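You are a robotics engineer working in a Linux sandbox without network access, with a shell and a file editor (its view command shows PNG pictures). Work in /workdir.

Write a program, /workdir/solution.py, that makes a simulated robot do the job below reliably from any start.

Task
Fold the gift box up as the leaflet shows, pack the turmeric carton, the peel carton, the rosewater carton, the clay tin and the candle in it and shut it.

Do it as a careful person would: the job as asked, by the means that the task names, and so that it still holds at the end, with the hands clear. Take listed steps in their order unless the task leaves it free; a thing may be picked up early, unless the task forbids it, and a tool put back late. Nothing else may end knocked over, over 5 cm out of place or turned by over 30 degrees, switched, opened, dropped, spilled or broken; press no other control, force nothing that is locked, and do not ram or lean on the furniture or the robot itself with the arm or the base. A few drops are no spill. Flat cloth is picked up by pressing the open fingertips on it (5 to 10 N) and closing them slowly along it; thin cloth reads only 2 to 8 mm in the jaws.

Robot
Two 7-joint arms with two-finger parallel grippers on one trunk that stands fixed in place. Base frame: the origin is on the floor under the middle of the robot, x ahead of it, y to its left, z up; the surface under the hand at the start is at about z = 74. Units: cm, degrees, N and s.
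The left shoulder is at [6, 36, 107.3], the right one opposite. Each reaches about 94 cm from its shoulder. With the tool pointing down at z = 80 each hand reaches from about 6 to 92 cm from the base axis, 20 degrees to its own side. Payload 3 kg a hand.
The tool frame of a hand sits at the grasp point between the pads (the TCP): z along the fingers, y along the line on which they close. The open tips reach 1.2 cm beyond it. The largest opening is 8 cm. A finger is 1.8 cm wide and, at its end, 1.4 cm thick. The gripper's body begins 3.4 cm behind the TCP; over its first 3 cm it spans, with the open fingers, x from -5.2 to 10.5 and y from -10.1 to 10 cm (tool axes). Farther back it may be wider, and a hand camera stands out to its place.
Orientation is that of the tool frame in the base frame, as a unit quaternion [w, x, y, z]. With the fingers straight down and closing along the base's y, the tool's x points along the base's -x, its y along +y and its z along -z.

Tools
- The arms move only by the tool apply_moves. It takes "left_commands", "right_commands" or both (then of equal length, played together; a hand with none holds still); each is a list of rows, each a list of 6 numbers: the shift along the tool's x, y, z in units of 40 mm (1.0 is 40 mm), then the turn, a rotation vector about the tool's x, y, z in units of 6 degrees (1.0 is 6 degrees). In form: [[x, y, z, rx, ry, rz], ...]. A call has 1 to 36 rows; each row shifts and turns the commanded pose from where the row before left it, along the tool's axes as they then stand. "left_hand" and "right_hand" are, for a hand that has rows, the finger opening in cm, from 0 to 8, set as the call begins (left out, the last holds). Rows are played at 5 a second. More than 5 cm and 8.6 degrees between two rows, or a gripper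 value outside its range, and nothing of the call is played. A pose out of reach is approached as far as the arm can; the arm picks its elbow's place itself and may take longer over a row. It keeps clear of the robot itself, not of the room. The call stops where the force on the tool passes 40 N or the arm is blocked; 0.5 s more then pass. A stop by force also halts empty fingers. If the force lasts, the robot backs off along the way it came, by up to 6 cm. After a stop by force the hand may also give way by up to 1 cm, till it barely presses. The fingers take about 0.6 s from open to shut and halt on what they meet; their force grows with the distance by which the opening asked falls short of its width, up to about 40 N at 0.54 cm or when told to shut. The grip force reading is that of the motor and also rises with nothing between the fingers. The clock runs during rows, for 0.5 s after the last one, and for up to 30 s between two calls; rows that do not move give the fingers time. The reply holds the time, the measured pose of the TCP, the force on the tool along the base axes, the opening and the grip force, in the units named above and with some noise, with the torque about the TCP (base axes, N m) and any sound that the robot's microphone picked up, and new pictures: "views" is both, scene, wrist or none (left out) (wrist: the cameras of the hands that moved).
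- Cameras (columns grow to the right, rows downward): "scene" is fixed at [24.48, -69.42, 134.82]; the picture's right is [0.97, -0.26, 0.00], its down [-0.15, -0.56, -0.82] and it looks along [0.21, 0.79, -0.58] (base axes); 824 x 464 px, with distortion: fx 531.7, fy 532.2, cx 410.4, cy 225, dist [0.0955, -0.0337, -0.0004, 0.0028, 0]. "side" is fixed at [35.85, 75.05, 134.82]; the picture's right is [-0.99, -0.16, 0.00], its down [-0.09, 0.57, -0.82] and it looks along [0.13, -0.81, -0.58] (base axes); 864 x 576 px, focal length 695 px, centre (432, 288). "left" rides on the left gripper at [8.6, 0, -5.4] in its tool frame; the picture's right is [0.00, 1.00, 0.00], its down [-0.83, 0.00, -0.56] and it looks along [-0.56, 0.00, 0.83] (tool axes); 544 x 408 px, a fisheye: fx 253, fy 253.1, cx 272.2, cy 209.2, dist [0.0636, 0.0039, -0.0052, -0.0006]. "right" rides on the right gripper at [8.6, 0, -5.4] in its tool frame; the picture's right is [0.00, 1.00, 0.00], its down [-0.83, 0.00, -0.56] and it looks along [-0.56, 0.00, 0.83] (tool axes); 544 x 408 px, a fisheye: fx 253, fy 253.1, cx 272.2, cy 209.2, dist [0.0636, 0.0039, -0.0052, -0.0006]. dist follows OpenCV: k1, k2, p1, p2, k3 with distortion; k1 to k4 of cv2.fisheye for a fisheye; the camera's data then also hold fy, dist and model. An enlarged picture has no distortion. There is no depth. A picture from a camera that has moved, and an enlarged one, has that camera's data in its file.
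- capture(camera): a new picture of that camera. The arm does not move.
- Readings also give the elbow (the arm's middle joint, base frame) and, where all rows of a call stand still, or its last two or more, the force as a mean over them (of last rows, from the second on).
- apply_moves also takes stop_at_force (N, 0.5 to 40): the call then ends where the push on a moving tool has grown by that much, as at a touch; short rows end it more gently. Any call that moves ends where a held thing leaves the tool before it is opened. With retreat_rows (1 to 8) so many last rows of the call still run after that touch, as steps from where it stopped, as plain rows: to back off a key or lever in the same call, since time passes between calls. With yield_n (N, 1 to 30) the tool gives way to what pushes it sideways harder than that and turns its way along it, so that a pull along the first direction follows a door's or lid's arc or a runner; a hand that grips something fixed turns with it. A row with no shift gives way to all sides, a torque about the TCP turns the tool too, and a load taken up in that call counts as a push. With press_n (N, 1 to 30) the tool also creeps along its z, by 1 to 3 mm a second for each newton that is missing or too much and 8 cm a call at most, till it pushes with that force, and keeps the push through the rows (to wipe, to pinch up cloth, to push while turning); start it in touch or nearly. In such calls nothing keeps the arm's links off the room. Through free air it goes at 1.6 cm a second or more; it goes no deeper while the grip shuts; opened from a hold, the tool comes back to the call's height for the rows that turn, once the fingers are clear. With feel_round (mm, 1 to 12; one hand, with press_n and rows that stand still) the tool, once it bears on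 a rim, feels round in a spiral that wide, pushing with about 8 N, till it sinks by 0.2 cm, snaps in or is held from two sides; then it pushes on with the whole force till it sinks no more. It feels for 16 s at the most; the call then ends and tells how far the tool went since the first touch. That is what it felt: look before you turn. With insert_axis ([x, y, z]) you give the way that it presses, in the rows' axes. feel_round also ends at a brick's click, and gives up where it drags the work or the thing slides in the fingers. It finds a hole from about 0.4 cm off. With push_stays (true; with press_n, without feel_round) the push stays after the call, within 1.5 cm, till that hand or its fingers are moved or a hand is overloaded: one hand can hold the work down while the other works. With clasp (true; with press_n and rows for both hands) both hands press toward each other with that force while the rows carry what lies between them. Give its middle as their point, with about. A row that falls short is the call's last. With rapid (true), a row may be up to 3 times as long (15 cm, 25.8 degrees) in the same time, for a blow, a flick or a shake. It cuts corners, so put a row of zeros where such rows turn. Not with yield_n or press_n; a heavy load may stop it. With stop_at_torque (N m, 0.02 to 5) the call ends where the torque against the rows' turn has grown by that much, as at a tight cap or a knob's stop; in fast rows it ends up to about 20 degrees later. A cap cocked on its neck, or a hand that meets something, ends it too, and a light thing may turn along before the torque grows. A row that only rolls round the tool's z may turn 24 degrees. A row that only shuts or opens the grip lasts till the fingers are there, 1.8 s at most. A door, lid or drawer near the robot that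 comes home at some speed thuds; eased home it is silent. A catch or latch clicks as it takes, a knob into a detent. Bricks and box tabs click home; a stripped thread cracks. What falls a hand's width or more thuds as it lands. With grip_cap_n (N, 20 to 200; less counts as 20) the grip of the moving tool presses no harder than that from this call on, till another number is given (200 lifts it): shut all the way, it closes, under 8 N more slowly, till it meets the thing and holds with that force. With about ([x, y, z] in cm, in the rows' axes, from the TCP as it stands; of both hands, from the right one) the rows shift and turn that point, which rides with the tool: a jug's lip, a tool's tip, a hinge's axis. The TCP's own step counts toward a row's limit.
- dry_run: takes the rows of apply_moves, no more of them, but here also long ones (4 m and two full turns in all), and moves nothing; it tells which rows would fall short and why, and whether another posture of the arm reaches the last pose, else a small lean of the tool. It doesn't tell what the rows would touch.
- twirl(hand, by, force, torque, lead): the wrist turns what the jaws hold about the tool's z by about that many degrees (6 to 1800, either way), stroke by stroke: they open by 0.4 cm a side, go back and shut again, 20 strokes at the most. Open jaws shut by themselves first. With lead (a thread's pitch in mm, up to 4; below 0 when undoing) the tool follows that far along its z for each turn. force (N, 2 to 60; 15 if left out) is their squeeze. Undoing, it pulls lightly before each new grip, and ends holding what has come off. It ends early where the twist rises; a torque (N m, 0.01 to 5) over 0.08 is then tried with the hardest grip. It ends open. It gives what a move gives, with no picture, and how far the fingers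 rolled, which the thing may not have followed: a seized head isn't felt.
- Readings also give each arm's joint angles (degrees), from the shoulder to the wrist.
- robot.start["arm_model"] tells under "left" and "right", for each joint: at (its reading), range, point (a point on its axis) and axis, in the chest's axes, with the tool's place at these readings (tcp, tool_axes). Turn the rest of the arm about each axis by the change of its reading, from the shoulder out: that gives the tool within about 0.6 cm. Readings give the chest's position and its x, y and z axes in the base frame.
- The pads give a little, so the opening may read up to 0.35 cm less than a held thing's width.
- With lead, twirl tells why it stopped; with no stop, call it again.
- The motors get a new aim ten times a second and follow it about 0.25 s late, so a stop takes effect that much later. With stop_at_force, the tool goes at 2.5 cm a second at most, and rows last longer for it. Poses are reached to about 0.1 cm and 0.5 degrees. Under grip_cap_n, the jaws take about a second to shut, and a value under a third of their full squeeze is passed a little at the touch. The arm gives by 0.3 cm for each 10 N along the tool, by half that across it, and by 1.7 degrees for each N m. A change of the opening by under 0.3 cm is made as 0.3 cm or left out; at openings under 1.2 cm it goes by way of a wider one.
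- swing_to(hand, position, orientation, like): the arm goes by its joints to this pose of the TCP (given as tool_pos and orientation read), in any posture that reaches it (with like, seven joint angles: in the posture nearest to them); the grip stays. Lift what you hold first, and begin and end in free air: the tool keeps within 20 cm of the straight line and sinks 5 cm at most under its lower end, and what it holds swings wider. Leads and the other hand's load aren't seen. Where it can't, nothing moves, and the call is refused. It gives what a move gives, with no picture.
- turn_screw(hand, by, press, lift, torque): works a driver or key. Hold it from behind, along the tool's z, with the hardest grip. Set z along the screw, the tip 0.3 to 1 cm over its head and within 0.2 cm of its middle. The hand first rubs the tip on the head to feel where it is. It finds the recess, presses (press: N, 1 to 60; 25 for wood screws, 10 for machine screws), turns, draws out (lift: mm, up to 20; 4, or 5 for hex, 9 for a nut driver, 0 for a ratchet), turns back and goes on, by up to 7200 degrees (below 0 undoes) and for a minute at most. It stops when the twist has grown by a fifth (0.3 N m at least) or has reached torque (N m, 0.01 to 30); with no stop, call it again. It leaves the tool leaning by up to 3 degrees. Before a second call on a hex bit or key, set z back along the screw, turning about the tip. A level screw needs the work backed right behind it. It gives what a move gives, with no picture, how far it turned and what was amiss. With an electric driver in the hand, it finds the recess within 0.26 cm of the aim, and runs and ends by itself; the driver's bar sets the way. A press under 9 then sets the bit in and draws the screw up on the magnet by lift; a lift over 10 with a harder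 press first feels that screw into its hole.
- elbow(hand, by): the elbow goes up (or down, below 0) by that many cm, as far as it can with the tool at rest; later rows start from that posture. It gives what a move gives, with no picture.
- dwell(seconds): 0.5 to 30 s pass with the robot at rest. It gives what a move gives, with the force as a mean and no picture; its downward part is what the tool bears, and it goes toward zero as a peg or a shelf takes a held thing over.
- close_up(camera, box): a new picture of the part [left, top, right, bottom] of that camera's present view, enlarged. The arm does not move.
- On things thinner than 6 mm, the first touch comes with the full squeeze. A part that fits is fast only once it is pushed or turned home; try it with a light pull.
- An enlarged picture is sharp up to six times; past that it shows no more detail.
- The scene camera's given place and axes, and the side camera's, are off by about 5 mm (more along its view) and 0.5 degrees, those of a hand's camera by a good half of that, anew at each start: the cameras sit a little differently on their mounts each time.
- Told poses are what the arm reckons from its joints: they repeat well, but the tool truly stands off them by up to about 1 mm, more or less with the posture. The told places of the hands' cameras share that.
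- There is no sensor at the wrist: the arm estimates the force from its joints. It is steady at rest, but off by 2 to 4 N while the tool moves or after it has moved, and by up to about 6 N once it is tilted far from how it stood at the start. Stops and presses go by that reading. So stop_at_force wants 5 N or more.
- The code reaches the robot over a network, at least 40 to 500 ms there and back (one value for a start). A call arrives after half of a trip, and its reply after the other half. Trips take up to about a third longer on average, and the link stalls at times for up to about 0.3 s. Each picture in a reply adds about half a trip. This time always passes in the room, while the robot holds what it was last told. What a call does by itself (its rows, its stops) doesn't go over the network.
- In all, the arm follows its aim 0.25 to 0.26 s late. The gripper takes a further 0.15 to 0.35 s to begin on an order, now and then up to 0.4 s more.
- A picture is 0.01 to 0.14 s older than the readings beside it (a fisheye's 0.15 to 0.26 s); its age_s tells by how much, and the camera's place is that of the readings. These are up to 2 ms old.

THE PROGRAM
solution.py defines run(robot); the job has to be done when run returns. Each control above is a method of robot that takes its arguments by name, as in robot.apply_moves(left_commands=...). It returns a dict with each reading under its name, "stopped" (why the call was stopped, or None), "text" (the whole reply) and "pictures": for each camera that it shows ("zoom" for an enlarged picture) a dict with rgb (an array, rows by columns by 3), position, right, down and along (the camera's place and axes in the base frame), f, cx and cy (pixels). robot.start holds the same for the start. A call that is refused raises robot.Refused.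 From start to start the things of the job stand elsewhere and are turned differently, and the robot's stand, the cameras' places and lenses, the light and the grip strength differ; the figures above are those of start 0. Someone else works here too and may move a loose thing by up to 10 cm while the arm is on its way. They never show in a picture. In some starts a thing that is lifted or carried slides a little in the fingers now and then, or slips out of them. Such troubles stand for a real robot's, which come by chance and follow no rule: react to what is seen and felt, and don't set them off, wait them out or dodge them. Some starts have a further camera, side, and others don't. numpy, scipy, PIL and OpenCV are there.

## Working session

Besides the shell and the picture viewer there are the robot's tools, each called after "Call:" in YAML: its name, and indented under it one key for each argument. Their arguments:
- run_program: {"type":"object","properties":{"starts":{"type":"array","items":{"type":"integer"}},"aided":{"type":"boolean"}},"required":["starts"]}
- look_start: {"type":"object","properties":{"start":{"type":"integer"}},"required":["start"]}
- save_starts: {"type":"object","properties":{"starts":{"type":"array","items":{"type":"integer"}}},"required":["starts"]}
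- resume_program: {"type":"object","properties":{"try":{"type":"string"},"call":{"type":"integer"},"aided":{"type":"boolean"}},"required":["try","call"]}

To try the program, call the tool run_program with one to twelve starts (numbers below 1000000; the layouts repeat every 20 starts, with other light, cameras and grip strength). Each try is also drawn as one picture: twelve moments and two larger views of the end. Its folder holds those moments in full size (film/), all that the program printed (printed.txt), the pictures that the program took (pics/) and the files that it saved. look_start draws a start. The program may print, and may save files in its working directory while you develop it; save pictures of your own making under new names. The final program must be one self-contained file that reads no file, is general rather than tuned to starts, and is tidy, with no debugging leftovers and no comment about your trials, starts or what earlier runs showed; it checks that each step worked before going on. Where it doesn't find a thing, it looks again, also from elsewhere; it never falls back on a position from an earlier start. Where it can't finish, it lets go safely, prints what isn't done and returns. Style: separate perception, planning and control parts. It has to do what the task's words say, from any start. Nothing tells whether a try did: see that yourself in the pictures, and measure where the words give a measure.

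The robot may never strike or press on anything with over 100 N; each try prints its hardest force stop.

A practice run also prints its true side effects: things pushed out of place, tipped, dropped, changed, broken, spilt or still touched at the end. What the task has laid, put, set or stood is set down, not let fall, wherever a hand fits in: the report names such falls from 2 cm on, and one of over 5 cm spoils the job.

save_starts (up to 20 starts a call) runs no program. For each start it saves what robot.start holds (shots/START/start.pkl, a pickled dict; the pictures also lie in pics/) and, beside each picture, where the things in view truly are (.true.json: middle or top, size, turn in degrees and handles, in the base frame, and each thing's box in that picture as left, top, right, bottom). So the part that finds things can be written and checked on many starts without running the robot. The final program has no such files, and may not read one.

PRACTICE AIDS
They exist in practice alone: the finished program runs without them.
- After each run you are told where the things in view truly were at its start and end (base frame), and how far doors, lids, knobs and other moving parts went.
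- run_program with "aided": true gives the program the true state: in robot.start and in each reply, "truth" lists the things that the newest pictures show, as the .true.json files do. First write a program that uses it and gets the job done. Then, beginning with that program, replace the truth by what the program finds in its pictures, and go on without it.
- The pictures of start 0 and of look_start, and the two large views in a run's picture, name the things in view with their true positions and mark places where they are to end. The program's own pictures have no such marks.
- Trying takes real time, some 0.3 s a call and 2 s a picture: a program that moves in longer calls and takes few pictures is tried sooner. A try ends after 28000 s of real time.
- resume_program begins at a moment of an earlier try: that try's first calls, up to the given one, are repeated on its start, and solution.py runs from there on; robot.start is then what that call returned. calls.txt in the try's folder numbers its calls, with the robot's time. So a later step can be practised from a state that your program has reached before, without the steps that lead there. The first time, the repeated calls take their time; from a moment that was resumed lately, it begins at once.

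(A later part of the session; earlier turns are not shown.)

```bash
cd /workdir && cat src/e_job.py
```

```text
class Job:
    """The steps of the task. Each looks at its result and raises Failed if it didn't work."""

    def __init__(self, robot):
        self.robot = robot
        self.arms, self.eyes = Arms(robot), Eyes(robot)
        self.doubted = None  # the box's frame, if the last close view has contradicted it
        self.set_by_hand = set()  # things that were laid flat by a hand and not touched since
        self.unsure = set()  # things that may have been knocked and have to be seen again
        self.missed = []  # poses in which the fingers have failed to get a thing

    # ---- getting about and looking

    def travel(self, goals, openings=(), lowest=9, rest=1):
        """Bring hands to poses by way of free air."""
        arms, obstacles, paths = self.arms, self.eyes.obstacles(self.arms.load), {}
        for s, goal in goals.items():
            boxes = hand_boxes(max(arms.opening(s), dict(openings).get(s, 0)))
            if arms.load:
                boxes = np.vstack([boxes, arms.load_box])
            paths[s] = route(s, arms.aim[s], goal, boxes, obstacles, lowest)
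        arms.move_both(paths, openings, step=2.5 if arms.load else 4.2, twist=8.3, rest=rest)
        for s, goal in goals.items():
            if np.linalg.norm(arms.give(s)) > 0.15:
                arms.aim[s] = arms.pose(s)
                arms.move(s, [goal], rest=2)
                if np.linalg.norm(arms.give(s)) > 0.3:
                    raise Failed(f"the {HAND[s]} hand did not reach its place")

    def reach(self, s, goal, opening=None, **options):
        self.travel({s: goal}, {} if opening is None else {s: opening}, **options)

    def views_from(self, goals):
        self.travel(goals, dict.fromkeys(goals, 8), rest=2)
        return [self.eyes.view(s) for s in goals]

    def spread_elbows(self):
        for s in HAND:
            self.arms.swivel(s, ELBOWS_OUT)

    def look_at_box(self, shapes=({},), u=4):
        """Lift both hands and measure the box, from other places if need be."""
        rounds = [{s: box_viewpoint(self.eyes.box, s, u) for s in HAND}]
        rounds += [{s: viewpoint(s, x, s * y, 32) for s in HAND} for x, y in ((45, 20), (52, 16))]
        for goals in rounds:
            try:
                views = self.views_from(goals)
                self.eyes.follow_box(views, shapes)
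                self.eyes.follow_things(views)
                return
            except Failed:
                self.let_go()
        raise Failed("the box was not found again")

    def check_box_stayed(self, s):
        """Fail if a close view shows the box elsewhere, unless a full look has just overruled such a view."""
        doubted, self.doubted = self.doubted, None
        if doubted and np.all(np.less(doubted.offset(self.eyes.box), (0.5, 2))):
            return
        if not self.eyes.box_stayed(self.eyes.view(s)):
            self.doubted = self.eyes.box
            raise Failed("the box has been moved")

    def let_go(self):
        """Open the fingers a little and draw both hands back from whatever they touch."""
        arms = self.arms
        for s in HAND:
            pose = arms.pose(s)
            if pose[0][2] > TABLE_Z + 20:
                continue
            blocked = arms.move(s, [pose] * 4 + [backed_off(pose, 5)], arms.opening(s) + 1.5, step=1, feeling=True)
            if blocked and "body" in blocked:
                arms.move(s, [shifted(arms.aim[s], 6 * U - 3 * s * V + 2 * UP)], step=1, feeling=True)

    def persist(self, action, done, look, what, tries=6):
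        """Repeat an action and look at its result until that is as wanted."""
        reason = "it did not take"
        for _ in range(tries):
            if done():
                return
            try:
                action()
            except Failed as failure:
                reason = str(failure)
                self.let_go()
            look()
        if not done():
            raise Failed(f"{what}: {reason}")

    # ---- getting ready

    def survey(self):
        """Find the blank, the things and the bare table, and calibrate the cameras on the blank."""
        eyes, views = self.eyes, []
        rounds = [[(45, 26, 30, 90), (36, 20, 22, 10), (54, 20, 22, 170), (43, 14, 25, 90)],
                  [(40, 32, 26, 20), (56, 32, 26, 120)], [(45, 22, 38, 90)]]
        for places in rounds:
            for x, y, height, heading in places:
                views += self.views_from({s: viewpoint(s, x, s * y, height, heading) for s in HAND})
            if not eyes.find_blank(views):
                missing = ["flat blank"]
                continue
            missing = [thing.name for thing in THINGS if not eyes.find_thing(views, thing)]
            if not missing:
                eyes.map_table(views)
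                return
        raise Failed("not found: " + ", ".join(missing))

    def make_room(self, margin):
        """Set aside each thing that lies where the box or the hands will be."""
        eyes = self.eyes
        distance = Eyes.distances(work_area(eyes.blank, eyes.box))
        for thing in THINGS:
            def out_of_the_way():
                return distance[Eyes.distances(thing_corners(thing, eyes.things[thing])) == 0].min() > margin

            self.persist(lambda: self.set_aside(thing), out_of_the_way, lambda: self.search(thing),
                         f"setting the {thing.name} aside", 7)

    def place_blank(self):
        """Slide the flat blank to where the hands reach all round it."""
        arms, eyes = self.arms, self.eyes

        def in_place():
            shift, twist = eyes.box.offset(FOLDING_PLACE)
            return shift < 1.0 and twist < 2.5

        def slide():
            self.spread_elbows()
            paths = drag_paths(blank_way(eyes.box, FOLDING_PLACE, 50, 1.3))  # the card lags behind the fingers
            self.travel({s: drag_standby(s, paths[s][0]) for s in HAND}, dict.fromkeys(HAND, 0))
            self.travel({s: shifted(paths[s][0], 3 * UP) for s in HAND}, lowest=5, rest=2)
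            self.check_box_stayed(1)
            arms.move_both({s: [shifted(paths[s][0], UP), paths[s][0]] for s in HAND}, step=0.5, rest=1)
            arms.move_both(paths, step=0.5)
            arms.move_both({s: [shifted(paths[s][-1], 2 * UP)] for s in HAND}, step=0.7)
            eyes.expect(blank_way(eyes.box, FOLDING_PLACE, 50)[-1])
            self.travel({s: drag_standby(s, paths[s][-1]) for s in HAND}, lowest=5)

        def look():
            self.look_at_box()
            self.make_room(0)

        self.make_room(1)
        self.persist(slide, in_place, look, "placing the blank", 10)

    def clear_hand(self, s):
        pose = viewpoint(s, 44, s * 27, 23, tilt=10)
        if np.linalg.norm(self.arms.aim[s][0] - pose[0]) > 1:
            self.reach(s, pose)

    def work_alone(self, s):
        self.clear_hand(-s)
        self.arms.swivel(s, 0)

    # ---- handling the things

    def inspect(self, thing, spot):
        """Look closely from several sides for a thing at a spot, and at what it may have knocked there."""
        eyes, s = self.eyes, side_of(Frame(*spot[:2], 0))
        self.work_alone(s)
        views = [self.views_from({s: pose})[0] for pose in close_viewpoints(s, spot, eyes.obstacles())]
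        for other, place in eyes.things.items():
            if other != thing and np.linalg.norm(place.origin - spot) < 10:
                if eyes.confirm_thing(views, other) or eyes.measure_thing(views, other, place.origin):
                    self.unsure.discard(other)
        return eyes.measure_thing(views, thing, spot)

    def search(self, thing):
        """Find a thing again: where it was just set down, around its last place, then all over the table."""
        eyes, last = self.eyes, self.eyes.things[thing]
        self.unsure.discard(thing)
        s = min(HAND, key=lambda side: np.linalg.norm(self.arms.aim[side][0] - last.origin))
        if thing in self.set_by_hand and eyes.confirm_thing([eyes.view(s)], thing):
            return
        self.look_at_box()
        s = side_of(last)
        self.work_alone(s)
        rounds = [{s: viewpoint(s, np.clip(last.x, 40, 58), last.y + s * 3, 22)}]
        rounds += [{side: viewpoint(side, x, side * y, 28) for side in HAND}
                   for x, y in ((45, 15), (41, 30), (56, 28))]
        for goals in rounds:
            if any(self.inspect(thing, spot) for spot in eyes.glimpses(self.views_from(goals), thing)[:2]):
                return
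        raise Failed(f"the {thing.name} was not found again")

    def pick(self, s, thing, grip):
        """Grip a thing after a close look at it; returns the width held."""
        arms, eyes = self.arms, self.eyes
        place = eyes.things[thing]
        self.set_by_hand.discard(thing)
        self.work_alone(s)
        above = raised(grip.pose, eyes.obstacles(), 4)
        self.reach(s, above, 8, rest=2)
        self.missed.append(grip.pose)
        if not eyes.confirm_thing([eyes.view(s)], thing):
            raise Failed(f"the {thing.name} has been moved")
        seen = eyes.things[thing]
        twist = 0 if thing.round or place.tip else wrap(seen.heading - place.heading)
        above, pose = (shifted(turned(old, place.origin, UP, twist), seen.origin - place.origin)
                       for old in (above, grip.pose))
        arms.move(s, [above], grip.opening, rest=3)
        arms.move(s, [pose], step=0.5, stop_at_force=7)
        width = arms.grip(s, 20)
        if not grip.width - 0.55 < width < grip.span + 0.55:
            raise Failed(f"the {thing.name} was not between the fingers")
        self.missed.clear()
        return width

    @contextlib.contextmanager
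    def holding(self, s, thing, grip):
        """Lift a thing for the time of a block, and put it back where it lay if the block fails."""
        arms, eyes = self.arms, self.eyes
        width = self.pick(s, thing, grip)
        origin = arms.aim[s]
        corners = (thing_corners(thing, eyes.things[thing]) - origin[0]) @ origin[1]
        arms.load, arms.load_box = thing, np.ravel([corners.min(0), corners.max(0)], "F")
        try:
            arms.move(s, [shifted(origin, 2.6 * UP)], step=1)
            yield origin
        except Failed:
            self.unsure.update(filter(self.in_slot, THINGS))
            if arms.load and abs(arms.grip(s, 20) - width) < 0.55:
                self.set_down(s, origin, leeway=np.inf)
            elif arms.load:
                eyes.things[thing] = Frame(*arms.aim[s][0][:2], 0)
            raise
        finally:
            arms.load = None

    def set_down(self, s, goal, leeway=0.7):
        """Carry the held thing to a pose of the hand and lower it till it stands; then let go of it."""
        arms = self.arms
        width = arms.opening(s)
        self.reach(s, shifted(goal, max(2.6, 6.2 * self.eyes.in_box(goal[0])) * UP), lowest=4.4)
        stop = arms.move(s, [shifted(goal, -0.15 * UP)], step=0.4, rest=1, feeling=True, stop_at_force=6)
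        pose = arms.aim[s]
        if pose[0][2] > goal[0][2] + leeway or arms.opening(s) < width - 0.55 or SLIPPED in (stop or ""):
            raise Failed(f"the {arms.load.name} did not come down in its place")
        arms.load = None
        arms.move(s, [pose] * 4 + [shifted(pose, 2.5 * UP), shifted(pose, 6.5 * UP)], width + 0.6, step=1.3)
        arms.move(s, [shifted(pose, 9 * UP)], 8, rest=2)

    def draw_free(self, s, thing):
        """Draw a hemmed-in thing, with the shut fingers on its top, to where they get round it."""
        arms, eyes = self.arms, self.eyes
        pose, shift = freeing_path(s, thing, eyes.things[thing], eyes.obstacles(thing))
        self.set_by_hand.discard(thing)
        self.missed.clear()
        self.work_alone(s)
        self.reach(s, raised(pose, eyes.obstacles(), 2), 0)
        arms.move(s, [shifted(pose, 0.4 * UP)], step=0.5, stop_at_force=7)
        arms.move(s, [arms.aim[s]] * 6 + [shifted(arms.aim[s], shift)], step=0.25, rest=2, press_n=5)
        arms.aim[s] = arms.pose(s)
        arms.move(s, [shifted(arms.aim[s], 6 * UP)], step=1.5)

    def set_aside(self, thing):
        """One attempt to lay a thing flat on a roomy spot outside the work area."""
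        eyes = self.eyes
        place = eyes.things[thing]
        s = side_of(place)
        grip = best_grip(s, thing, place, eyes.obstacles(thing), True, self.missed)
        if grip.room < -0.15 or len(self.missed) > 2:
            self.draw_free(s, thing)
            return
        target = parking_place(eyes, thing, grip.pose)
        with self.holding(s, thing, grip) as pose:
            self.set_down(s, landing(thing, eyes.things[thing], pose, target.origin), leeway=1.5)
        eyes.things[thing] = target
        if not place.tip:
            self.set_by_hand.add(thing)

    def put_in(self, thing):
        """One attempt to take a thing to its slot; it stays low till the box has been seen to be in place."""
        eyes = self.eyes
        place = eyes.things[thing]
        s = side_of(place)
        grip = None if place.tip else best_grip(s, thing, place, eyes.obstacles(thing), missed=self.missed)
        if not grip or grip.room < 0.1 or len(self.missed) > 1 or shoulder_distance(place.x, place.y) < CRAMPED:
            self.set_aside(thing)
            return
        with self.holding(s, thing, grip):
            if abs(eyes.box.local(place.origin)[1]) > 20:
                self.reach(s, (eyes.box.world((-1, s * 19, 4.7)), slot_grip(s, eyes.box, thing)[1]), lowest=4.4)
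            view = eyes.view(-s)
            if not eyes.box_stayed(view):
                eyes.follow_box([view])
            self.set_down(s, slot_grip(s, eyes.box, thing))
        eyes.things[thing] = slot_of(eyes.box, thing)
        self.set_by_hand.add(thing)

    # ---- folding

    def hold_down(self, s, path, opening=8):
        """Press the box on the table with a hand, once a look has shown it still in place."""
        self.reach(s, path[0], opening, rest=2)
        self.check_box_stayed(s)
        self.arms.move(s, path[1:], step=0.5, rest=1)

    def lift_edge(self, s, flap):
        """Work a flat panel's edge up from the table in strokes of the pad, each pressing on it firmly."""
        arms, depth = self.arms, 0.6
        self.reach(s, flap.pad(flap.width + 0.5, 2), Flap.OPENING)
        for top in (22, 34, 54):
            arms.move(s, flap.approach(depth), step=0.6, rest=1)
            while arms.give(s) @ flap.box.R @ flap.out < 0.42 and depth < 1.15:
                depth += 0.15
                arms.move(s, [flap.bite(depth)], rest=1)
            arms.move(s, flap.stroke(top, depth))
            arms.move(s, flap.release(top))
        flap.crease -= flap.out * max(0, depth - 0.7)  # the box has yielded by that much

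    def push_over(self, s, flap, angle, top):
        """Push a panel that stands at an angle over to top, and hold it there for its crease to set."""
        arms = self.arms
        if angle < 60:
            self.reach(s, flap.knuckle(flap.width + 0.9, 2.5), 0, lowest=5)
< truncated lines 320-356 >
...(eyes.box, -s), 155, 84)

    def fold_ear(self, s, end):
        arms, box = self.arms, self.eyes.box
        crease = f"{HAND[s]} {'front' if end < 0 else 'back'} ear"
        first = self.eyes.state[crease]
        self.reach(s, ear_pose(box, s, end, first, 88, 6.2), 5)
        arms.move(s, [ear_pose(box, s, end, first, 88)], step=1.3)
        angles = [first] * 2 + list(np.linspace(first, 152, math.ceil((152 - first) / 8.3) + 1))
        arms.move(s, [ear_pose(box, s, end, angle) for angle in angles], 0.6, twist=8.5)
        arms.wait(4)
        arms.move(s, [ear_pose(box, s, end, angle) for angle in np.linspace(144, 89, 8)], twist=8.5)
        held = arms.grip(s, 20) > 0.15
        arms.move(s, [ear_pose(box, s, end, 89, 90)], twist=3)
        arms.move(s, [ear_pose(box, s, end, 89, 90)] * 4 + [ear_pose(box, s, end, 89, 90, 7)], 2.5, step=1.5)
        if not held:
            raise Failed(f"the {crease} was not between the fingers")
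        self.eyes.state[crease] = 89

    def fold_ears(self):
        eyes = self.eyes
        for s in HAND:
            ears = {1: f"{HAND[s]} back ear", -1: f"{HAND[s]} front ear"}

            def fold():
                self.spread_elbows()
                self.hold_down(-s, wing_hold(eyes.box, -s), 0)
                for end, crease in ears.items():
                    if eyes.state[crease] < 70:
                        self.fold_ear(s, end)

            def look():
                self.look_at_box([{f"{HAND[s]} side": 90, ears[1]: back, ears[-1]: front}
                                  for back, front in ((89, 89), (89, -20), (-20, 89), (-20, -20))])

            self.persist(fold, lambda: all(eyes.state[crease] > 70 for crease in ears.values()), look,
                         f"folding the {HAND[s]} ears")

    def take_left_side(self):
        arms, box, side = self.arms, self.eyes.box, np.clip(self.eyes.state["left side"], 75, 92)
        self.reach(1, side_grip(box, 1, side, 6.8), 4, rest=2)
        self.check_box_stayed(1)
        arms.move(1, [side_grip(box, 1, side, 2.4)], step=1.4)
        arms.move(1, [side_grip(box, 1, side, 2.4)] + [side_grip(box, 1, 89, 2.4)] * 3, 1.2)
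        if arms.grip(1) < 0.15:
            raise Failed("the left side was not between the fingers")
        arms.move(1, [side_grip(box, 1, 89, 1.9)], step=0.3)

    def raise_front_wall(self):
        """The left hand tips the box, so that the right one gets under the wall's edge and lifts it."""
        arms, box = self.arms, self.eyes.box
        wall, angle = FrontWall(box, -1), self.eyes.state["front wall"]
        self.spread_elbows()
        self.take_left_side()
        held = arms.aim[1]
        arms.move(1, [rocked(box, held, max(0, 8 - 0.4 * angle))], twist=2)
        self.reach(-1, wall.pad(-11.8, 2.5), 8)
        arms.move(-1, [wall.pad(-11.3, 0.7), wall.pad(-9.7, 0.7)], step=0.5)
        arms.move_both({-1: [wall.lift(14), wall.lift(17)], 1: [rocked(box, held, 2), held]}, step=0.3, twist=1.5)
        arms.move(-1, [wall.lift(a) for a in range(20, 91, 5)], step=0.7)
        arms.move(-1, [wall.lift(a) for a in range(80, 49, -10)] + [wall.pad(-10, 7), wall.pad(-10, 11)], step=1.5)
        self.eyes.state["front wall"] = 45
        self.release(1)

    def roll_front_wall(self):
        """The left hand holds a side while the right one rolls the wall over the ears and locks its tabs."""
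        arms, state = self.arms, self.eyes.state
        wall = FrontWall(self.eyes.box, -1)
        angle, bend = state["front wall"], min(state["wall top"] + state["inner wall"], 90)
        self.spread_elbows()
        self.take_left_side()
        self.reach(-1, wall.roll(angle, bend, 1.8), wall.OPENING)
        arms.move(-1, [wall.roll(a, bend) for a in np.linspace(angle, 90, 9)], step=0.7)
        arms.move(-1, [wall.roll(90, b) for b in np.linspace(bend, 90, 10)], step=0.4)
        arms.move(-1, [wall.push(4.2, 4.6)], step=0.3)
        arms.move(-1, [wall.push(4.1, 4.6, 3)] * 5, 3, step=0.3)
        self.release(1)
        self.clear_hand(1)
        arms.move(-1, [wall.clamp(3, 3, 8), wall.clamp(1.9, 3)], step=0.3, twist=2)
        self.lock_front_wall(wall)

    def lock_front_wall(self, wall):
        """Squeeze the inner wall against the outer one, then work its tabs into their slots under the palm."""
        arms, clicks = self.arms, self.arms.clicks
        for height in (0.8, 0.65, 0.9, 0.65):
            arms.move(-1, [wall.clamp(1.9, 2.8)] * 4 + [wall.clamp(height, 2.8)], 2.8, step=0.4)
            arms.move(-1, [wall.clamp(height + 0.25, 1.0)] * 6, 0, step=0.3, grip_cap_n=200)
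            if arms.opening(-1) < 1.1:
                break
        if not 0.7 < arms.opening(-1) < 1.1:
            self.release(-1, 5)
            raise Failed("the inner wall did not come down")
        for depth in (0.1, 0.1, 0.2, 0.3, 0.4):
            arms.move(-1, [arms.aim[-1]] * 4 + [wall.clamp(-depth, 1.1)], 1.25, step=0.25, rest=3)
            if arms.clicks >= clicks + 2:
                arms.move(-1, [wall.clamp(0.9, 1.1)], step=0.4)
                self.release(-1)
                return
            arms.grip(-1)
        raise Failed("the tabs did not click into their slots")

    def release(self, s, wider=2.5):
        """Let go of a wall and draw the fingers off it."""
        pose = self.arms.pose(s)
        self.arms.move(s, [pose] * 4 + [backed_off(pose, 5.5)], self.arms.opening(s) + wider, step=1.6)

    def fold_front(self):
        eyes = self.eyes

        def look(*shapes):
            self.look_at_box([dict(zip(("front wall", "wall top", "inner wall"), shape)) for shape in shapes], 0)

        self.persist(self.raise_front_wall, lambda: eyes.state["front wall"] > 25,
                     lambda: look((45, 0, 0), (20, 0, 0), (0, 0, 0), (30, 25, 0)), "raising the front wall")
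        self.persist(self.roll_front_wall, lambda: eyes.state["front wall"] > 80,
                     lambda: look((90, 82, 98), (50, 45, 45), (50, 45, 0), (45, 0, 0)), "locking the front wall")

    def take_front_wall(self, s, height):
        """Grip the front wall and, if the box rests on its lid, bring the tray down by it."""
        arms, box, angle = self.arms, self.eyes.box, self.eyes.state["floor"]
        grip = front_grip(box, s, height)
        self.reach(s, rocked(box, front_grip(box, s, 7), angle), 4, rest=2)
        self.check_box_stayed(s)
        arms.move(s, [rocked(box, grip, angle)], step=1.5)
        if not 0.7 < arms.grip(s) < 1.3:
            raise Failed("the front wall was not between the fingers")
        if angle:
            arms.move(s, [rocked(box, grip, a) for a in np.linspace(angle, 0, 12)], step=1)
            self.eyes.state["floor"] = 0

    def move_tray(self, goal):
        """Slide the box to a frame by its front wall."""
        arms, eyes = self.arms, self.eyes

        def in_place():
            shift, twist = eyes.box.offset(goal)
            return shift < 1.2 and twist < 3 and not eyes.state["floor"]

        def slide():
            self.spread_elbows()
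            self.take_front_wall(-1, 2.7)
            there = front_grip(goal, -1, 2.7)
            arms.move(-1, [shifted(arms.aim[-1], 0.2 * UP), shifted(there, 0.2 * UP), there], step=1, twist=3)
            eyes.expect(goal)
            self.release(-1)

        self.persist(slide, in_place, lambda: self.look_at_box(u=9), "moving the box")

    def raise_back_wall(self):
        """Stand the back wall up by the flap's edge, then bend the flap while lowering the lid again."""
        arms, box = self.arms, self.eyes.box
        lid, back = Lid(box, 1, 3), self.eyes.state["back wall"]
        self.spread_elbows()
        self.take_front_wall(-1, 2)
        held = arms.aim[-1]

        def tipped(deg):
            return turned(held, box.world((-7.55, 0, 0)), box.R @ V, -deg)

        if back < 15:
            self.reach(1, lid.rear_pad((31, 2.5), 16), 8)
            arms.move(1, [lid.rear_pad((31, 0.5), 16)], step=0.6)
            arms.move(-1, [tipped(4.6)], twist=1.5)
            arms.move(1, [lid.rear_pad((29.35, 0.5), 16)], step=0.5)
            arms.move_both({1: [lid.lift_by_flap(5, 3), lid.lift_by_flap(7, 4)], -1: [tipped(2.3), held]}, step=0.5)
            back = 10
        else:
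            self.reach(1, shifted(lid.lift_by_flap(back, self.eyes.state["lid"]), box.R @ U * 1.5), 8)
        arms.move(1, [lid.lift_by_flap(b, min(12, b / 2)) for b in np.linspace(back, 90, 21)], step=1.7)
        arms.move(1, [lid.flap_grip(90, 12, 0, 8)], twist=4)
        for opening in (6, 4, 2):
            arms.move(1, [lid.flap_grip(90, 12, 0, opening)], opening, step=1.2)
        arms.move(1, [lid.flap_grip(90, 12, 0)] * 3, 0.6)
        if arms.grip(1, 20) < 0.15:
            raise Failed("the flap was not between the fingers")
        arms.move(1, [lid.flap_grip(b, 15, np.interp(b, [10, 90], [101, 0])) for b in range(86, 9, -4)], rest=10)
        arms.move(1, [lid.flap_grip(b, 15, flap) for b, flap in np.linspace((10, 101), (33, 58), 8)])
        self.eyes.state.update({"back wall": 38, "lid": 3, "flap": 56})
        self.release(1)
        self.release(-1)

    def fold_back(self):
        eyes = self.eyes

        def look():
            self.look_at_box([{"back wall": back, "lid": lid, "flap": flap}
                              for back, lid, flap in ((38, 3, 56), (40, 3, 0), (20, 0, 0), (0, 0, 0))], 9)

        self.persist(self.raise_back_wall, lambda: eyes.state["back wall"] > 20 and eyes.state["flap"] > 35, look,
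                     "folding the back wall and the flap")

    def fold_wings(self):
        eyes = self.eyes
        for s in HAND:
            def hold():
                return lid_hold(eyes.box, -s, eyes.state["back wall"] - eyes.state["floor"] + 0.65 * eyes.state["lid"])

            self.fold_flap(s, f"{HAND[s]} wing", 21.3, WING_V, WING_WIDTH, hold, 165, 89)

    # ---- packing and shutting

    def in_slot(self, thing):
        place = self.eyes.things[thing]
        shift, twist = place.offset(slot_of(self.eyes.box, thing))
        straight = thing.round or abs(wrap(twist, 180)) < 8
        return thing in self.set_by_hand and not place.tip and shift < 0.5 and straight

    def pack(self, thing):
        """Put a thing in its slot. Should it fall on the way, those that it has knocked about are packed anew."""
        eyes, wanted, concerned = self.eyes, THINGS[:THINGS.index(thing) + 1], thing

        def waiting():
            return [item for item in wanted if item in self.unsure or not self.in_slot(item)]

        def attempt():
            nonlocal concerned
            unseen = [item for item in waiting() if item in self.unsure]
            strays = [item for item in waiting() if item not in unseen and eyes.in_box(eyes.things[item].origin)]
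            if strays and len(waiting()) > 1:
                concerned = max(strays, key=lambda item: thing_middle(item, eyes.things[item])[2])
                self.set_aside(concerned)
            elif unseen:
                concerned = unseen[0]
            else:
                concerned = waiting()[0]
                self.put_in(concerned)

        self.persist(attempt, lambda: not waiting(), lambda: self.search(concerned), f"packing the {thing.name}", 20)

    def check_contents(self):
        """See that the packed box stands ready to be shut, and that nothing is missing from it."""
        self.look_at_box(u=9)
        for thing in THINGS:
            if not self.eyes.in_box(self.eyes.things[thing].origin):
                self.pack(thing)
        self.move_tray(CLOSING_PLACE)

    def shut_lid(self):
        """The left hand braces the tray; the right one swings the lid over and tucks the flap in."""
        arms, box, state = self.arms, self.eyes.box, self.eyes.state
        lid, back, bend, flap = Lid(box, -1, -2.8), state["back wall"], state["lid"], state["flap"]
        self.spread_elbows()
        self.hold_down(1, side_hold(box, 1))
        first = lid.swing(back - 2, bend + 1)
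        self.reach(-1, shifted(first, box.R @ U * 1.5), 8)
        swing = [(b, max(bend, 10)) for b in np.arange(back - 2, 88, 4)]
        swing += [(90, b) for b in np.arange(max(bend, 12), 65, 4)]
        arms.move(-1, [first] + [lid.swing(*angles) for angles in swing], step=1.5)
        arms.move(-1, [lid.tuck(89, 156, flap - 2)], step=0.5)
        tuck = [(86, 156, f) for f in np.arange(flap + 2, 81, 4)] + [
            (85, 156, 85), (85, 156, 90), (85, 157, 95), (85, 158, 101),
            (86, 160, 101), (86, 162, 100), (86, 164, 97), (86, 166, 94), (86, 167.5, 92)]
        arms.move(-1, [lid.tuck(*angles) for angles in tuck], step=0.3)
        press = [lid.on_lid(87, 82, 7.6, 5)] + [lid.on_lid(88, b, 7.6, 7) for b in (84, 87, 90)]
        arms.move(-1, press, step=0.3, rest=1)
        arms.move(-1, [shifted(arms.aim[-1], 2 * UP)], step=0.4)
        arms.move(-1, [shifted(arms.aim[-1], 7 * UP)], step=1.5)
        state.update({"back wall": 88, "lid": 92, "flap": 88})

    def shut(self):
        eyes = self.eyes

        def is_shut():
            back, lid, flap = (eyes.state[crease] for crease in ("back wall", "lid", "flap"))
            return back > 80 and back + lid > 174 and flap > 75

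        def look():
            shapes = (88, 92, 88), (80, 75, 70), (55, 45, 58), (45, 25, 58), (38, 3, 56)
            self.look_at_box([{"back wall": back, "lid": lid, "flap": flap} for back, lid, flap in shapes])

        self.persist(self.shut_lid, is_shut, look, "shutting the lid")

    def withdraw(self):
        self.travel({s: viewpoint(s, 48, s * 26, 28) for s in HAND})
        for s in HAND:
            self.arms.swivel(s, 0)

    def steps(self):
        """The whole job in order, as pairs of a description and a function."""
        return [
            ("find the blank and the things", self.survey),
            ("lay the blank ready", self.place_blank),
            ("fold the sides up", self.fold_sides),
            ("fold the ears in", self.fold_ears),
            ("roll and lock the front wall", self.fold_front),
            ("draw the box nearer", lambda: self.move_tray(LID_PLACE)),
            ("fold the back wall and the flap", self.fold_back),
            ("fold the wings", self.fold_wings),
            ("set the box ready for packing", lambda: self.move_tray(CLOSING_PLACE)),
            *[(f"pack the {thing.name}", lambda thing=thing: self.pack(thing)) for thing in THINGS],
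            ("check the packed box", self.check_contents),
            ("shut the lid", self.shut),
            ("take the hands away", self.withdraw),
        ]


def run(robot):
    job = Job(robot)
    steps = job.steps()
    for number, (_, step) in enumerate(steps):
        try:
            step()
        except (Failed, robot.Refused) as failure:
            job.let_go()
            print(f"Stopped: {failure}. Not done: " + "; ".join(what for what, _ in steps[number:]))
            return
    print("The box is folded, packed and shut.")
```

Call:
run_program:
  starts: [100,203,307,412,515,618]

```text
start 100: the program ran to its end; ended at 934 s after 400 calls; force stops 0; side effects: none; picture: runs/080_start100/film.png
truly, at the start (base frame, cm): gift box middle [40.2, -0.8, 74.1], turned -72.0 degrees; turmeric carton middle [46.2, 22.1, 74.9], turned 153.0 degrees; gift box inside top [40.4, -0.7, 74.3], turned -72.0 degrees; peel carton middle [37.5, 28.2, 74.9], turned -155.0 degrees; rosewater carton middle [64.0, 24.2, 74.9], turned -172.0 degrees; clay tin middle [29.1, -24.7, 74.8], turned 159.0 degrees; candle middle [38.3, -23.6, 74.8], turned -138.0 degrees; gift box right back ear middle [52.8, -7.8, 74.1], turned to 0.0 degrees (shut 90.0, open 0.0); gift box left lid wing middle [55.7, 14.3, 74.1], turned to 0.0 degrees (shut 90.0, open 0.0); gift box right side middle [43.5, -10.8, 74.1], turned to -0.0 degrees (shut 90.0, open 0.0); gift box right lid wing middle [61.6, -3.8, 74.1], turned to 0.0 degrees (shut 90.0, open 0.0); gift box lid flap middle [66.8, 7.9, 74.1], turned to 0.0 degrees (shut 90.0, open 0.0); gift box left back ear middle [46.2, 12.3, 74.1], turned to 0.0 degrees (shut 90.0, open 0.0); gift box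 lid middle [58.4, 5.2, 74.1], turned to 0.0 degrees (shut 90.0, open 0.0); gift box right front ear middle [34.0, -13.9, 74.1], turned to -0.0 degrees (shut 90.0, open 0.0); box leaflet middle [85.6, 4.9, 87.3], turned -91.0 degrees
truly, at the end (base frame, cm): gift box middle [45.0, 2.0, 74.1], turned -108.0 degrees; turmeric carton middle [43.5, 5.7, 75.2], turned 161.0 degrees; gift box inside top [45.2, 1.9, 74.3], turned -108.0 degrees; peel carton middle [49.3, 3.9, 75.2], turned 162.0 degrees; rosewater carton middle [44.7, -1.0, 75.2], turned 72.0 degrees; clay tin middle [41.2, 0.2, 75.1], turned 96.0 degrees; candle middle [48.4, -2.1, 75.1], turned 156.0 degrees; gift box left lid wing middle [47.7, 9.1, 77.4], turned to 93.2 degrees (shut 90.0, open 0.0); gift box left side middle [47.5, 9.8, 76.6], turned to 89.7 degrees (shut 90.0, open 0.0); gift box left front ear middle [39.9, 9.1, 76.6], turned to 89.6 degrees (shut 90.0, open 0.0); gift box right lid wing middle [43.0, -5.4, 77.3], turned to 92.3 degrees (shut 90.0, open 0.0); gift box right back ear middle [50.1, -5.4, 76.6], turned to 89.4 degrees (shut 90.0, open 0.0); gift box right side middle [42.5, -5.8, 76.6], turned to 89.9 degrees (shut 90.0, open 0.0); gift box wall top middle [38.3, 4.2, 79.0], turned to 84.7 degrees (shut 90.0, open 0.0); gift box lid middle [45.7, 1.8, 79.2], turned to 91.0 degrees (shut 90.0, open 0.0); gift box left back ear middle [53.5, 5.0, 76.6], turned to 89.4 degrees (shut 90.0, open 0.0)
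truly, parts that move: gift box right back ear turns from 90 (shut) to 0 (open) degrees: 0 at the start, -51.7 to 147.4 on the way, 89.4 at the end; gift box left lid wing turns from 90 (shut) to 0 (open) degrees: 0 at the start, 0 to 160.1 on the way, 93.2 at the end; gift box right side turns from 90 (shut) to 0 (open) degrees: -0 at the start, -0 to 152.6 on the way, 89.9 at the end; gift box right lid wing turns from 90 (shut) to 0 (open) degrees: 0 at the start, 0 to 158.3 on the way, 92.3 at the end; gift box lid flap turns from 90 (shut) to 0 (open) degrees: 0 at the start, 0 to 105.2 on the way, 88.3 at the end; gift box left back ear turns from 90 (shut) to 0 (open) degrees: 0 at the start, -42.2 to 146 on the way, 89.4 at the end; gift box lid turns from 90 (shut) to 0 (open) degrees: 0 at the start, -0.6 to 91 on the way, 91 at the end; gift box right front ear turns from 90 (shut) to 0 (open) degrees: -0 at the start, -51.7 to 149.6 on the way, 89.6 at the end
The box is folded, packed and shut.

start 203: the program ran to its end; ended at 976 s after 373 calls; force stops 0; side effects: none; picture: runs/080_start203/film.png
truly, at the start (base frame, cm): gift box middle [45.2, -0.7, 74.1], turned -96.0 degrees; turmeric carton middle [51.7, 15.2, 74.9], turned -16.0 degrees; gift box inside top [45.3, -0.8, 74.3], turned -96.0 degrees; peel carton middle [40.9, 24.2, 74.9], turned 159.0 degrees; rosewater carton middle [50.3, 22.3, 74.9], turned 11.0 degrees; clay tin middle [43.6, -24.2, 74.8], turned 99.0 degrees; candle middle [56.2, -21.9, 74.8], turned -135.0 degrees; gift box right lid wing middle [63.5, -12.1, 74.1], turned to 0.0 degrees (shut 90.0, open 0.0); gift box right back ear middle [53.8, -12.2, 74.1], turned to 0.0 degrees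 (shut 90.0, open 0.0); gift box left back ear middle [55.9, 8.8, 74.1], turned to 0.0 degrees (shut 90.0, open 0.0); gift box left lid wing middle [65.4, 6.8, 74.1], turned to 0.0 degrees (shut 90.0, open 0.0); gift box left side middle [46.2, 9.8, 74.1], turned to -0.0 degrees (shut 90.0, open 0.0); gift box right side middle [44.1, -11.3, 74.1], turned to -0.0 degrees (shut 90.0, open 0.0); gift box lid middle [64.2, -2.6, 74.1], turned to 0.0 degrees (shut 90.0, open 0.0); gift box back wall middle [54.9, -1.7, 74.1], turned to -0.0 degrees (shut 90.0, open 0.0); gift box lid flap middle [73.0, -3.5, 74.1], turned to 0.0 degrees (shut 90.0, open 0.0)
truly, at the end (base frame, cm): gift box middle [45.2, 2.1, 74.1], turned -108.0 degrees; turmeric carton middle [43.5, 5.7, 75.2], turned -18.0 degrees; gift box inside top [45.3, 2.0, 74.3], turned -108.0 degrees; peel carton middle [49.2, 4.0, 75.2], turned 162.0 degrees; rosewater carton middle [44.8, -1.2, 75.2], turned -108.0 degrees; clay tin middle [41.1, 0.3, 75.1], turned 31.0 degrees; candle middle [48.4, -2.0, 75.1], turned 157.0 degrees; gift box left lid wing middle [47.8, 9.2, 77.4], turned to 94.1 degrees (shut 90.0, open 0.0); gift box left side middle [47.6, 9.8, 76.6], turned to 91.5 degrees (shut 90.0, open 0.0); gift box left front ear middle [40.0, 9.2, 76.5], turned to 89.6 degrees (shut 90.0, open 0.0); gift box right lid wing middle [43.2, -5.3, 77.4], turned to 93.0 degrees (shut 90.0, open 0.0); gift box right back ear middle [50.3, -5.3, 76.6], turned to 89.4 degrees (shut 90.0, open 0.0); gift box right side middle [42.7, -5.7, 76.6], turned to 89.0 degrees (shut 90.0, open 0.0); gift box wall top middle [38.4, 4.2, 79.0], turned to 84.1 degrees (shut 90.0, open 0.0); gift box lid middle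 [45.9, 1.9, 79.2], turned to 90.5 degrees (shut 90.0, open 0.0); gift box left back ear middle [53.6, 5.0, 76.5], turned to 89.5 degrees (shut 90.0, open 0.0)
truly, parts that move: gift box right lid wing turns from 90 (shut) to 0 (open) degrees: 0 at the start, 0 to 159.2 on the way, 93 at the end; gift box right back ear turns from 90 (shut) to 0 (open) degrees: 0 at the start, -41 to 147.9 on the way, 89.4 at the end; gift box left back ear turns from 90 (shut) to 0 (open) degrees: 0 at the start, -47.3 to 146.5 on the way, 89.5 at the end; gift box left lid wing turns from 90 (shut) to 0 (open) degrees: 0 at the start, 0 to 160.6 on the way, 94.1 at the end; gift box left side turns from 90 (shut) to 0 (open) degrees: -0 at the start, -0 to 151.4 on the way, 91.5 at the end; gift box right side turns from 90 (shut) to 0 (open) degrees: -0 at the start, -0 to 149.8 on the way, 89 at the end; gift box lid turns from 90 (shut) to 0 (open) degrees: 0 at the start, -0.6 to 90.5 on the way, 90.5 at the end; gift box back wall turns from 90 (shut) to 0 (open) degrees: -0 at the start, -0.2 to 38.4 on the way, 33.6 at the end
The box is folded, packed and shut.

start 307: the program ran to its end; ended at 950 s after 412 calls; force stops 0; side effects: none; picture: runs/080_start307/film.png
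truly, at the start (base frame, cm): gift box middle [43.2, -10.7, 74.1], turned -95.0 degrees; turmeric carton middle [45.3, 9.9, 74.9], turned 49.0 degrees; gift box inside top [43.4, -10.8, 74.3], turned -95.0 degrees; peel carton middle [42.9, 22.0, 74.9], turned 134.0 degrees; rosewater carton middle [31.1, 10.3, 74.9], turned -106.0 degrees; clay tin middle [50.4, -39.5, 74.8], turned 16.0 degrees; candle middle [39.8, -39.1, 74.8], turned -106.0 degrees; gift box left back ear middle [53.8, -1.0, 74.1], turned to 0.0 degrees (shut 90.0, open 0.0); gift box left lid wing middle [63.4, -2.9, 74.1], turned to 0.0 degrees (shut 90.0, open 0.0); gift box right back ear middle [52.1, -22.1, 74.1], turned to 0.0 degrees (shut 90.0, open 0.0); gift box right side middle [42.4, -21.3, 74.1], turned to -0.0 degrees (shut 90.0, open 0.0); dish lid middle [52.5, 43.5, 75.4], turned -90.0 degrees; gift box left side middle [44.1, -0.2, 74.1], turned to -0.0 degrees (shut 90.0, open 0.0); gift box right lid wing middle [61.8, -21.8, 74.1], turned to 0.0 degrees (shut 90.0, open 0.0); gift box right front ear middle [32.4, -20.4, 74.1], turned to -0.0 degrees (shut 90.0, open 0.0); gift box back wall middle [53.0, -11.6, 74.1], turned to -0.0 degrees (shut 90.0, open 0.0)
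truly, at the end (base frame, cm): gift box middle [45.1, 1.8, 74.1], turned -108.0 degrees; turmeric carton middle [43.4, 5.7, 75.2], turned 162.0 degrees; gift box inside top [45.2, 1.8, 74.3], turned -108.0 degrees; peel carton middle [49.3, 3.7, 75.2], turned 162.0 degrees; rosewater carton middle [44.6, -1.1, 75.2], turned -108.0 degrees; clay tin middle [40.9, 0.3, 75.1], turned -51.0 degrees; candle middle [48.1, -2.1, 75.1], turned 175.0 degrees; gift box left lid wing middle [47.8, 8.9, 77.4], turned to 93.6 degrees (shut 90.0, open 0.0); gift box left side middle [47.6, 9.6, 76.6], turned to 89.6 degrees (shut 90.0, open 0.0); loofah pad middle [42.5, 40.5, 74.5], turned -90.0 degrees; gift box left front ear middle [39.9, 9.0, 76.6], turned to 89.6 degrees (shut 90.0, open 0.0); gift box right lid wing middle [43.1, -5.5, 77.4], turned to 93.6 degrees (shut 90.0, open 0.0); dish lid middle [52.5, 43.5, 75.4], turned -90.0 degrees; gift box right back ear middle [50.1, -5.6, 76.6], turned to 89.4 degrees (shut 90.0, open 0.0); gift box right side middle [42.5, -5.9, 76.6], turned to 89.8 degrees (shut 90.0, open 0.0); gift box wall top middle [38.3, 4.0, 79.0], turned to 87.1 degrees (shut 90.0, open 0.0)
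truly, parts that move: gift box left back ear turns from 90 (shut) to 0 (open) degrees: 0 at the start, -30.2 to 148 on the way, 89.4 at the end; gift box left lid wing turns from 90 (shut) to 0 (open) degrees: 0 at the start, 0 to 160.4 on the way, 93.6 at the end; gift box right back ear turns from 90 (shut) to 0 (open) degrees: 0 at the start, -51.5 to 146.8 on the way, 89.4 at the end; gift box right side turns from 90 (shut) to 0 (open) degrees: -0 at the start, -0 to 152.6 on the way, 89.8 at the end; gift box left side turns from 90 (shut) to 0 (open) degrees: -0 at the start, -0 to 147.3 on the way, 89.6 at the end; gift box right lid wing turns from 90 (shut) to 0 (open) degrees: 0 at the start, 0 to 160.4 on the way, 93.6 at the end; gift box right front ear turns from 90 (shut) to 0 (open) degrees: -0 at the start, -51.6 to 149.4 on the way, 89.6 at the end; gift box back wall turns from 90 (shut) to 0 (open) degrees: -0 at the start, -0 to 38.4 on the way, 33.5 at the end
The box is folded, packed and shut.

start 412: the program ran to its end; ended at 1046 s after 415 calls; force stops 0; side effects: none; picture: runs/080_start412/film.png
truly, at the start (base frame, cm): gift box middle [42.3, -9.1, 74.1], turned -90.0 degrees; turmeric carton middle [31.9, 24.2, 74.9], turned 34.0 degrees; gift box inside top [42.4, -9.1, 74.3], turned -90.0 degrees; peel carton middle [34.4, 9.8, 74.9], turned -48.0 degrees; rosewater carton middle [51.7, 16.7, 74.9], turned -21.0 degrees; clay tin middle [46.4, -30.3, 74.8], turned 81.0 degrees; candle middle [32.7, -38.6, 74.8], turned 27.0 degrees; gift box left back ear middle [52.1, 1.4, 74.1], turned to 0.0 degrees (shut 90.0, open 0.0); gift box left lid wing middle [61.7, 0.3, 74.1], turned to 0.0 degrees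 (shut 90.0, open 0.0); gift box right lid wing middle [61.7, -18.7, 74.1], turned to 0.0 degrees (shut 90.0, open 0.0); gift box right back ear middle [52.0, -19.7, 74.1], turned to 0.0 degrees (shut 90.0, open 0.0); gift box left side middle [42.3, 1.5, 74.1], turned to -0.0 degrees (shut 90.0, open 0.0); dish lid middle [52.5, 48.5, 75.4], turned -90.0 degrees; gift box right side middle [42.2, -19.7, 74.1], turned to -0.0 degrees (shut 90.0, open 0.0); loofah pad middle [42.5, 45.5, 74.5], turned -90.0 degrees; box leaflet middle [85.5, -3.4, 87.3], turned -90.0 degrees
truly, at the end (base frame, cm): gift box middle [45.0, 1.9, 74.1], turned -108.0 degrees; turmeric carton middle [43.4, 5.8, 75.2], turned -18.0 degrees; gift box inside top [45.2, 1.9, 74.3], turned -108.0 degrees; peel carton middle [49.3, 3.9, 75.2], turned -18.0 degrees; rosewater carton middle [44.6, -1.2, 75.2], turned -108.0 degrees; clay tin middle [41.0, 0.3, 75.1], turned 12.0 degrees; candle middle [48.2, -2.1, 75.1], turned -45.0 degrees; gift box left lid wing middle [47.7, 9.0, 77.3], turned to 94.5 degrees (shut 90.0, open 0.0); gift box left side middle [47.6, 9.7, 76.6], turned to 89.6 degrees (shut 90.0, open 0.0); gift box left front ear middle [39.9, 9.1, 76.6], turned to 89.6 degrees (shut 90.0, open 0.0); gift box right lid wing middle [43.1, -5.4, 77.3], turned to 94.7 degrees (shut 90.0, open 0.0); gift box right back ear middle [50.1, -5.4, 76.6], turned to 89.4 degrees (shut 90.0, open 0.0); gift box right side middle [42.5, -5.8, 76.6], turned to 89.8 degrees (shut 90.0, open 0.0); gift box wall top middle [38.3, 4.1, 79.0], turned to 86.2 degrees (shut 90.0, open 0.0); gift box lid middle [45.7, 1.7, 79.1], turned to 91.2 degrees (shut 90.0, open 0.0); gift box left back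 ear middle [53.5, 5.0, 76.6], turned to 89.4 degrees (shut 90.0, open 0.0)
truly, parts that move: gift box left back ear turns from 90 (shut) to 0 (open) degrees: 0 at the start, -42.9 to 148.3 on the way, 89.4 at the end; gift box left lid wing turns from 90 (shut) to 0 (open) degrees: 0 at the start, 0 to 161.4 on the way, 94.5 at the end; gift box right lid wing turns from 90 (shut) to 0 (open) degrees: 0 at the start, 0 to 161.6 on the way, 94.7 at the end; gift box right back ear turns from 90 (shut) to 0 (open) degrees: 0 at the start, -47.7 to 147.9 on the way, 89.4 at the end; gift box left side turns from 90 (shut) to 0 (open) degrees: -0 at the start, -0 to 150.3 on the way, 89.6 at the end; gift box right side turns from 90 (shut) to 0 (open) degrees: -0 at the start, -0 to 151.5 on the way, 89.8 at the end; gift box right front ear turns from 90 (shut) to 0 (open) degrees: -0 at the start, -47.7 to 147.4 on the way, 89.6 at the end; gift box back wall turns from 90 (shut) to 0 (open) degrees: -0 at the start, -0.2 to 38.5 on the way, 33.4 at the end
The box is folded, packed and shut.

start 515: the program ran to its end; ended at 1240 s after 498 calls; force stops 0; side effects: none; picture: runs/080_start515/film.png
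truly, at the start (base frame, cm): gift box middle [54.1, 1.0, 74.1], turned 79.0 degrees; turmeric carton middle [29.7, 27.7, 74.9], turned 86.0 degrees; gift box inside top [53.9, 1.0, 74.3], turned 79.0 degrees; peel carton middle [59.2, 26.0, 74.9], turned 116.0 degrees; rosewater carton middle [40.0, 21.5, 74.9], turned 74.0 degrees; clay tin middle [30.7, -30.5, 74.8], turned -60.0 degrees; candle middle [58.5, -23.5, 74.8], turned -62.0 degrees; gift box right back ear middle [46.6, 13.3, 74.1], turned to 0.0 degrees (shut 90.0, open 0.0); gift box left front ear middle [61.8, -11.3, 74.1], turned to -0.0 degrees (shut 90.0, open 0.0); gift box right side middle [56.2, 11.4, 74.1], turned to -0.0 degrees (shut 90.0, open 0.0); loofah pad middle [42.5, 50.5, 74.5], turned -90.0 degrees; dish lid middle [52.5, 53.5, 75.4], turned -90.0 degrees; box leaflet middle [83.6, -3.4, 87.3], turned -97.0 degrees; gift box right lid wing middle [36.9, 14.1, 74.1], turned to 0.0 degrees (shut 90.0, open 0.0); gift box left side middle [52.0, -9.4, 74.1], turned to -0.0 degrees (shut 90.0, open 0.0); gift box wall top middle [66.4, -1.4, 74.1], turned to -0.0 degrees (shut 90.0, open 0.0)
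truly, at the end (base frame, cm): gift box middle [45.0, 2.1, 74.1], turned -108.0 degrees; turmeric carton middle [43.4, 5.7, 75.2], turned 162.0 degrees; gift box inside top [45.2, 2.0, 74.3], turned -108.0 degrees; peel carton middle [49.2, 3.9, 75.2], turned 162.0 degrees; rosewater carton middle [44.6, -1.0, 75.2], turned 71.0 degrees; clay tin middle [41.2, 0.2, 75.1], turned -120.0 degrees; candle middle [48.5, -2.2, 75.1], turned 150.0 degrees; gift box left lid wing middle [47.7, 9.2, 77.3], turned to 93.8 degrees (shut 90.0, open 0.0); gift box left side middle [47.5, 9.9, 76.6], turned to 89.9 degrees (shut 90.0, open 0.0); gift box left front ear middle [39.9, 9.2, 76.6], turned to 89.6 degrees (shut 90.0, open 0.0); gift box right lid wing middle [43.1, -5.2, 77.3], turned to 94.6 degrees (shut 90.0, open 0.0); gift box right back ear middle [50.1, -5.3, 76.6], turned to 89.4 degrees (shut 90.0, open 0.0); gift box right side middle [42.6, -5.7, 76.6], turned to 89.7 degrees (shut 90.0, open 0.0); gift box wall top middle [38.3, 4.3, 79.0], turned to 87.3 degrees (shut 90.0, open 0.0); gift box lid middle [45.7, 1.9, 79.1], turned to 91.2 degrees (shut 90.0, open 0.0); gift box left back ear middle [53.5, 5.1, 76.5], turned to 89.4 degrees (shut 90.0, open 0.0)
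truly, parts that move: gift box right back ear turns from 90 (shut) to 0 (open) degrees: 0 at the start, -45.2 to 148.3 on the way, 89.4 at the end; gift box left front ear turns from 90 (shut) to 0 (open) degrees: -0 at the start, -52.4 to 149.9 on the way, 89.6 at the end; gift box right side turns from 90 (shut) to 0 (open) degrees: -0 at the start, -0 to 150.8 on the way, 89.7 at the end; gift box right lid wing turns from 90 (shut) to 0 (open) degrees: 0 at the start, 0 to 161.5 on the way, 94.6 at the end; gift box left side turns from 90 (shut) to 0 (open) degrees: -0 at the start, -0 to 152.8 on the way, 89.9 at the end; gift box wall top turns from 90 (shut) to 0 (open) degrees: -0 at the start, -0 to 97.6 on the way, 87.3 at the end; gift box left back ear turns from 90 (shut) to 0 (open) degrees: 0 at the start, -52.4 to 147.6 on the way, 89.4 at the end; gift box back wall turns from 90 (shut) to 0 (open) degrees: -0 at the start, -0.4 to 37.8 on the way, 32.9 at the end
The box is folded, packed and shut.

start 618: the program ran to its end; ended at 948 s after 404 calls; force stops 2, the hardest at 40 N; side effects: none; picture: runs/080_start618/film.png
truly, at the start (base frame, cm): gift box middle [47.5, 2.9, 74.1], turned -124.0 degrees; turmeric carton middle [45.3, 32.9, 74.9], turned -78.0 degrees; gift box inside top [47.6, 2.8, 74.3], turned -124.0 degrees; peel carton middle [63.1, 17.7, 74.9], turned -126.0 degrees; rosewater carton middle [31.4, 27.5, 74.9], turned 1.0 degrees; clay tin middle [53.8, -29.4, 74.8], turned -17.0 degrees; candle middle [31.2, -29.0, 74.8], turned -106.0 degrees; gift box left front ear middle [45.2, 17.2, 74.1], turned to -0.0 degrees (shut 90.0, open 0.0); gift box left side middle [53.5, 11.6,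 74.1], turned to -0.0 degrees (shut 90.0, open 0.0); gift box left back ear middle [61.5, 6.1, 74.1], turned to 0.0 degrees (shut 90.0, open 0.0); gift box right back ear middle [49.6, -11.3, 74.1], turned to 0.0 degrees (shut 90.0, open 0.0); gift box right lid wing middle [58.2, -15.9, 74.1], turned to 0.0 degrees (shut 90.0, open 0.0); gift box front wall middle [39.4, 8.4, 74.1], turned to -0.0 degrees (shut 90.0, open 0.0); gift box wall top middle [37.1, 10.0, 74.1], turned to -0.0 degrees (shut 90.0, open 0.0); gift box inner wall middle [34.9, 11.5, 74.1], turned to 0.0 degrees (shut 90.0, open 0.0); gift box right side middle [41.5, -5.8, 74.1], turned to -0.0 degrees (shut 90.0, open 0.0)
truly, at the end (base frame, cm): gift box middle [45.3, 1.9, 74.1], turned -108.0 degrees; turmeric carton middle [43.8, 5.7, 75.2], turned -18.0 degrees; gift box inside top [45.4, 1.9, 74.3], turned -108.0 degrees; peel carton middle [49.6, 3.8, 75.2], turned -18.0 degrees; rosewater carton middle [44.8, -1.2, 75.2], turned -108.0 degrees; clay tin middle [41.4, 0.1, 75.1], turned -88.0 degrees; candle middle [48.6, -2.2, 75.1], turned 179.0 degrees; gift box left lid wing middle [48.0, 9.0, 77.4], turned to 94.3 degrees (shut 90.0, open 0.0); gift box left side middle [47.8, 9.7, 76.6], turned to 90.3 degrees (shut 90.0, open 0.0); gift box left front ear middle [40.2, 9.1, 76.5], turned to 89.6 degrees (shut 90.0, open 0.0); gift box right lid wing middle [43.3, -5.4, 77.4], turned to 92.9 degrees (shut 90.0, open 0.0); gift box right back ear middle [50.3, -5.5, 76.6], turned to 89.4 degrees (shut 90.0, open 0.0); gift box right side middle [42.7, -5.8, 76.6], turned to 89.8 degrees (shut 90.0, open 0.0); gift box wall top middle [38.5, 4.2, 79.0], turned to 84.9 degrees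 (shut 90.0, open 0.0); gift box lid middle [46.0, 1.7, 79.2], turned to 90.9 degrees (shut 90.0, open 0.0); gift box left back ear middle [53.7, 4.9, 76.5], turned to 89.4 degrees (shut 90.0, open 0.0)
truly, parts that move: gift box left front ear turns from 90 (shut) to 0 (open) degrees: -0 at the start, -39.9 to 150.3 on the way, 89.6 at the end; gift box left side turns from 90 (shut) to 0 (open) degrees: -0 at the start, -0 to 149.5 on the way, 90.3 at the end; gift box left back ear turns from 90 (shut) to 0 (open) degrees: 0 at the start, -39.9 to 147.9 on the way, 89.4 at the end; gift box right back ear turns from 90 (shut) to 0 (open) degrees: 0 at the start, -47.2 to 147.5 on the way, 89.4 at the end; gift box right lid wing turns from 90 (shut) to 0 (open) degrees: 0 at the start, 0 to 159.3 on the way, 92.9 at the end; gift box front wall turns from 90 (shut) to 0 (open) degrees: -0 at the start, -0 to 90.6 on the way, 89.4 at the end; gift box wall top turns from 90 (shut) to 0 (open) degrees: -0 at the start, -0 to 97.3 on the way, 84.9 at the end; gift box inner wall turns from 90 (shut) to 0 (open) degrees: 0 at the start, 0 to 108.6 on the way, 94.2 at the end
The box is folded, packed and shut.
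```

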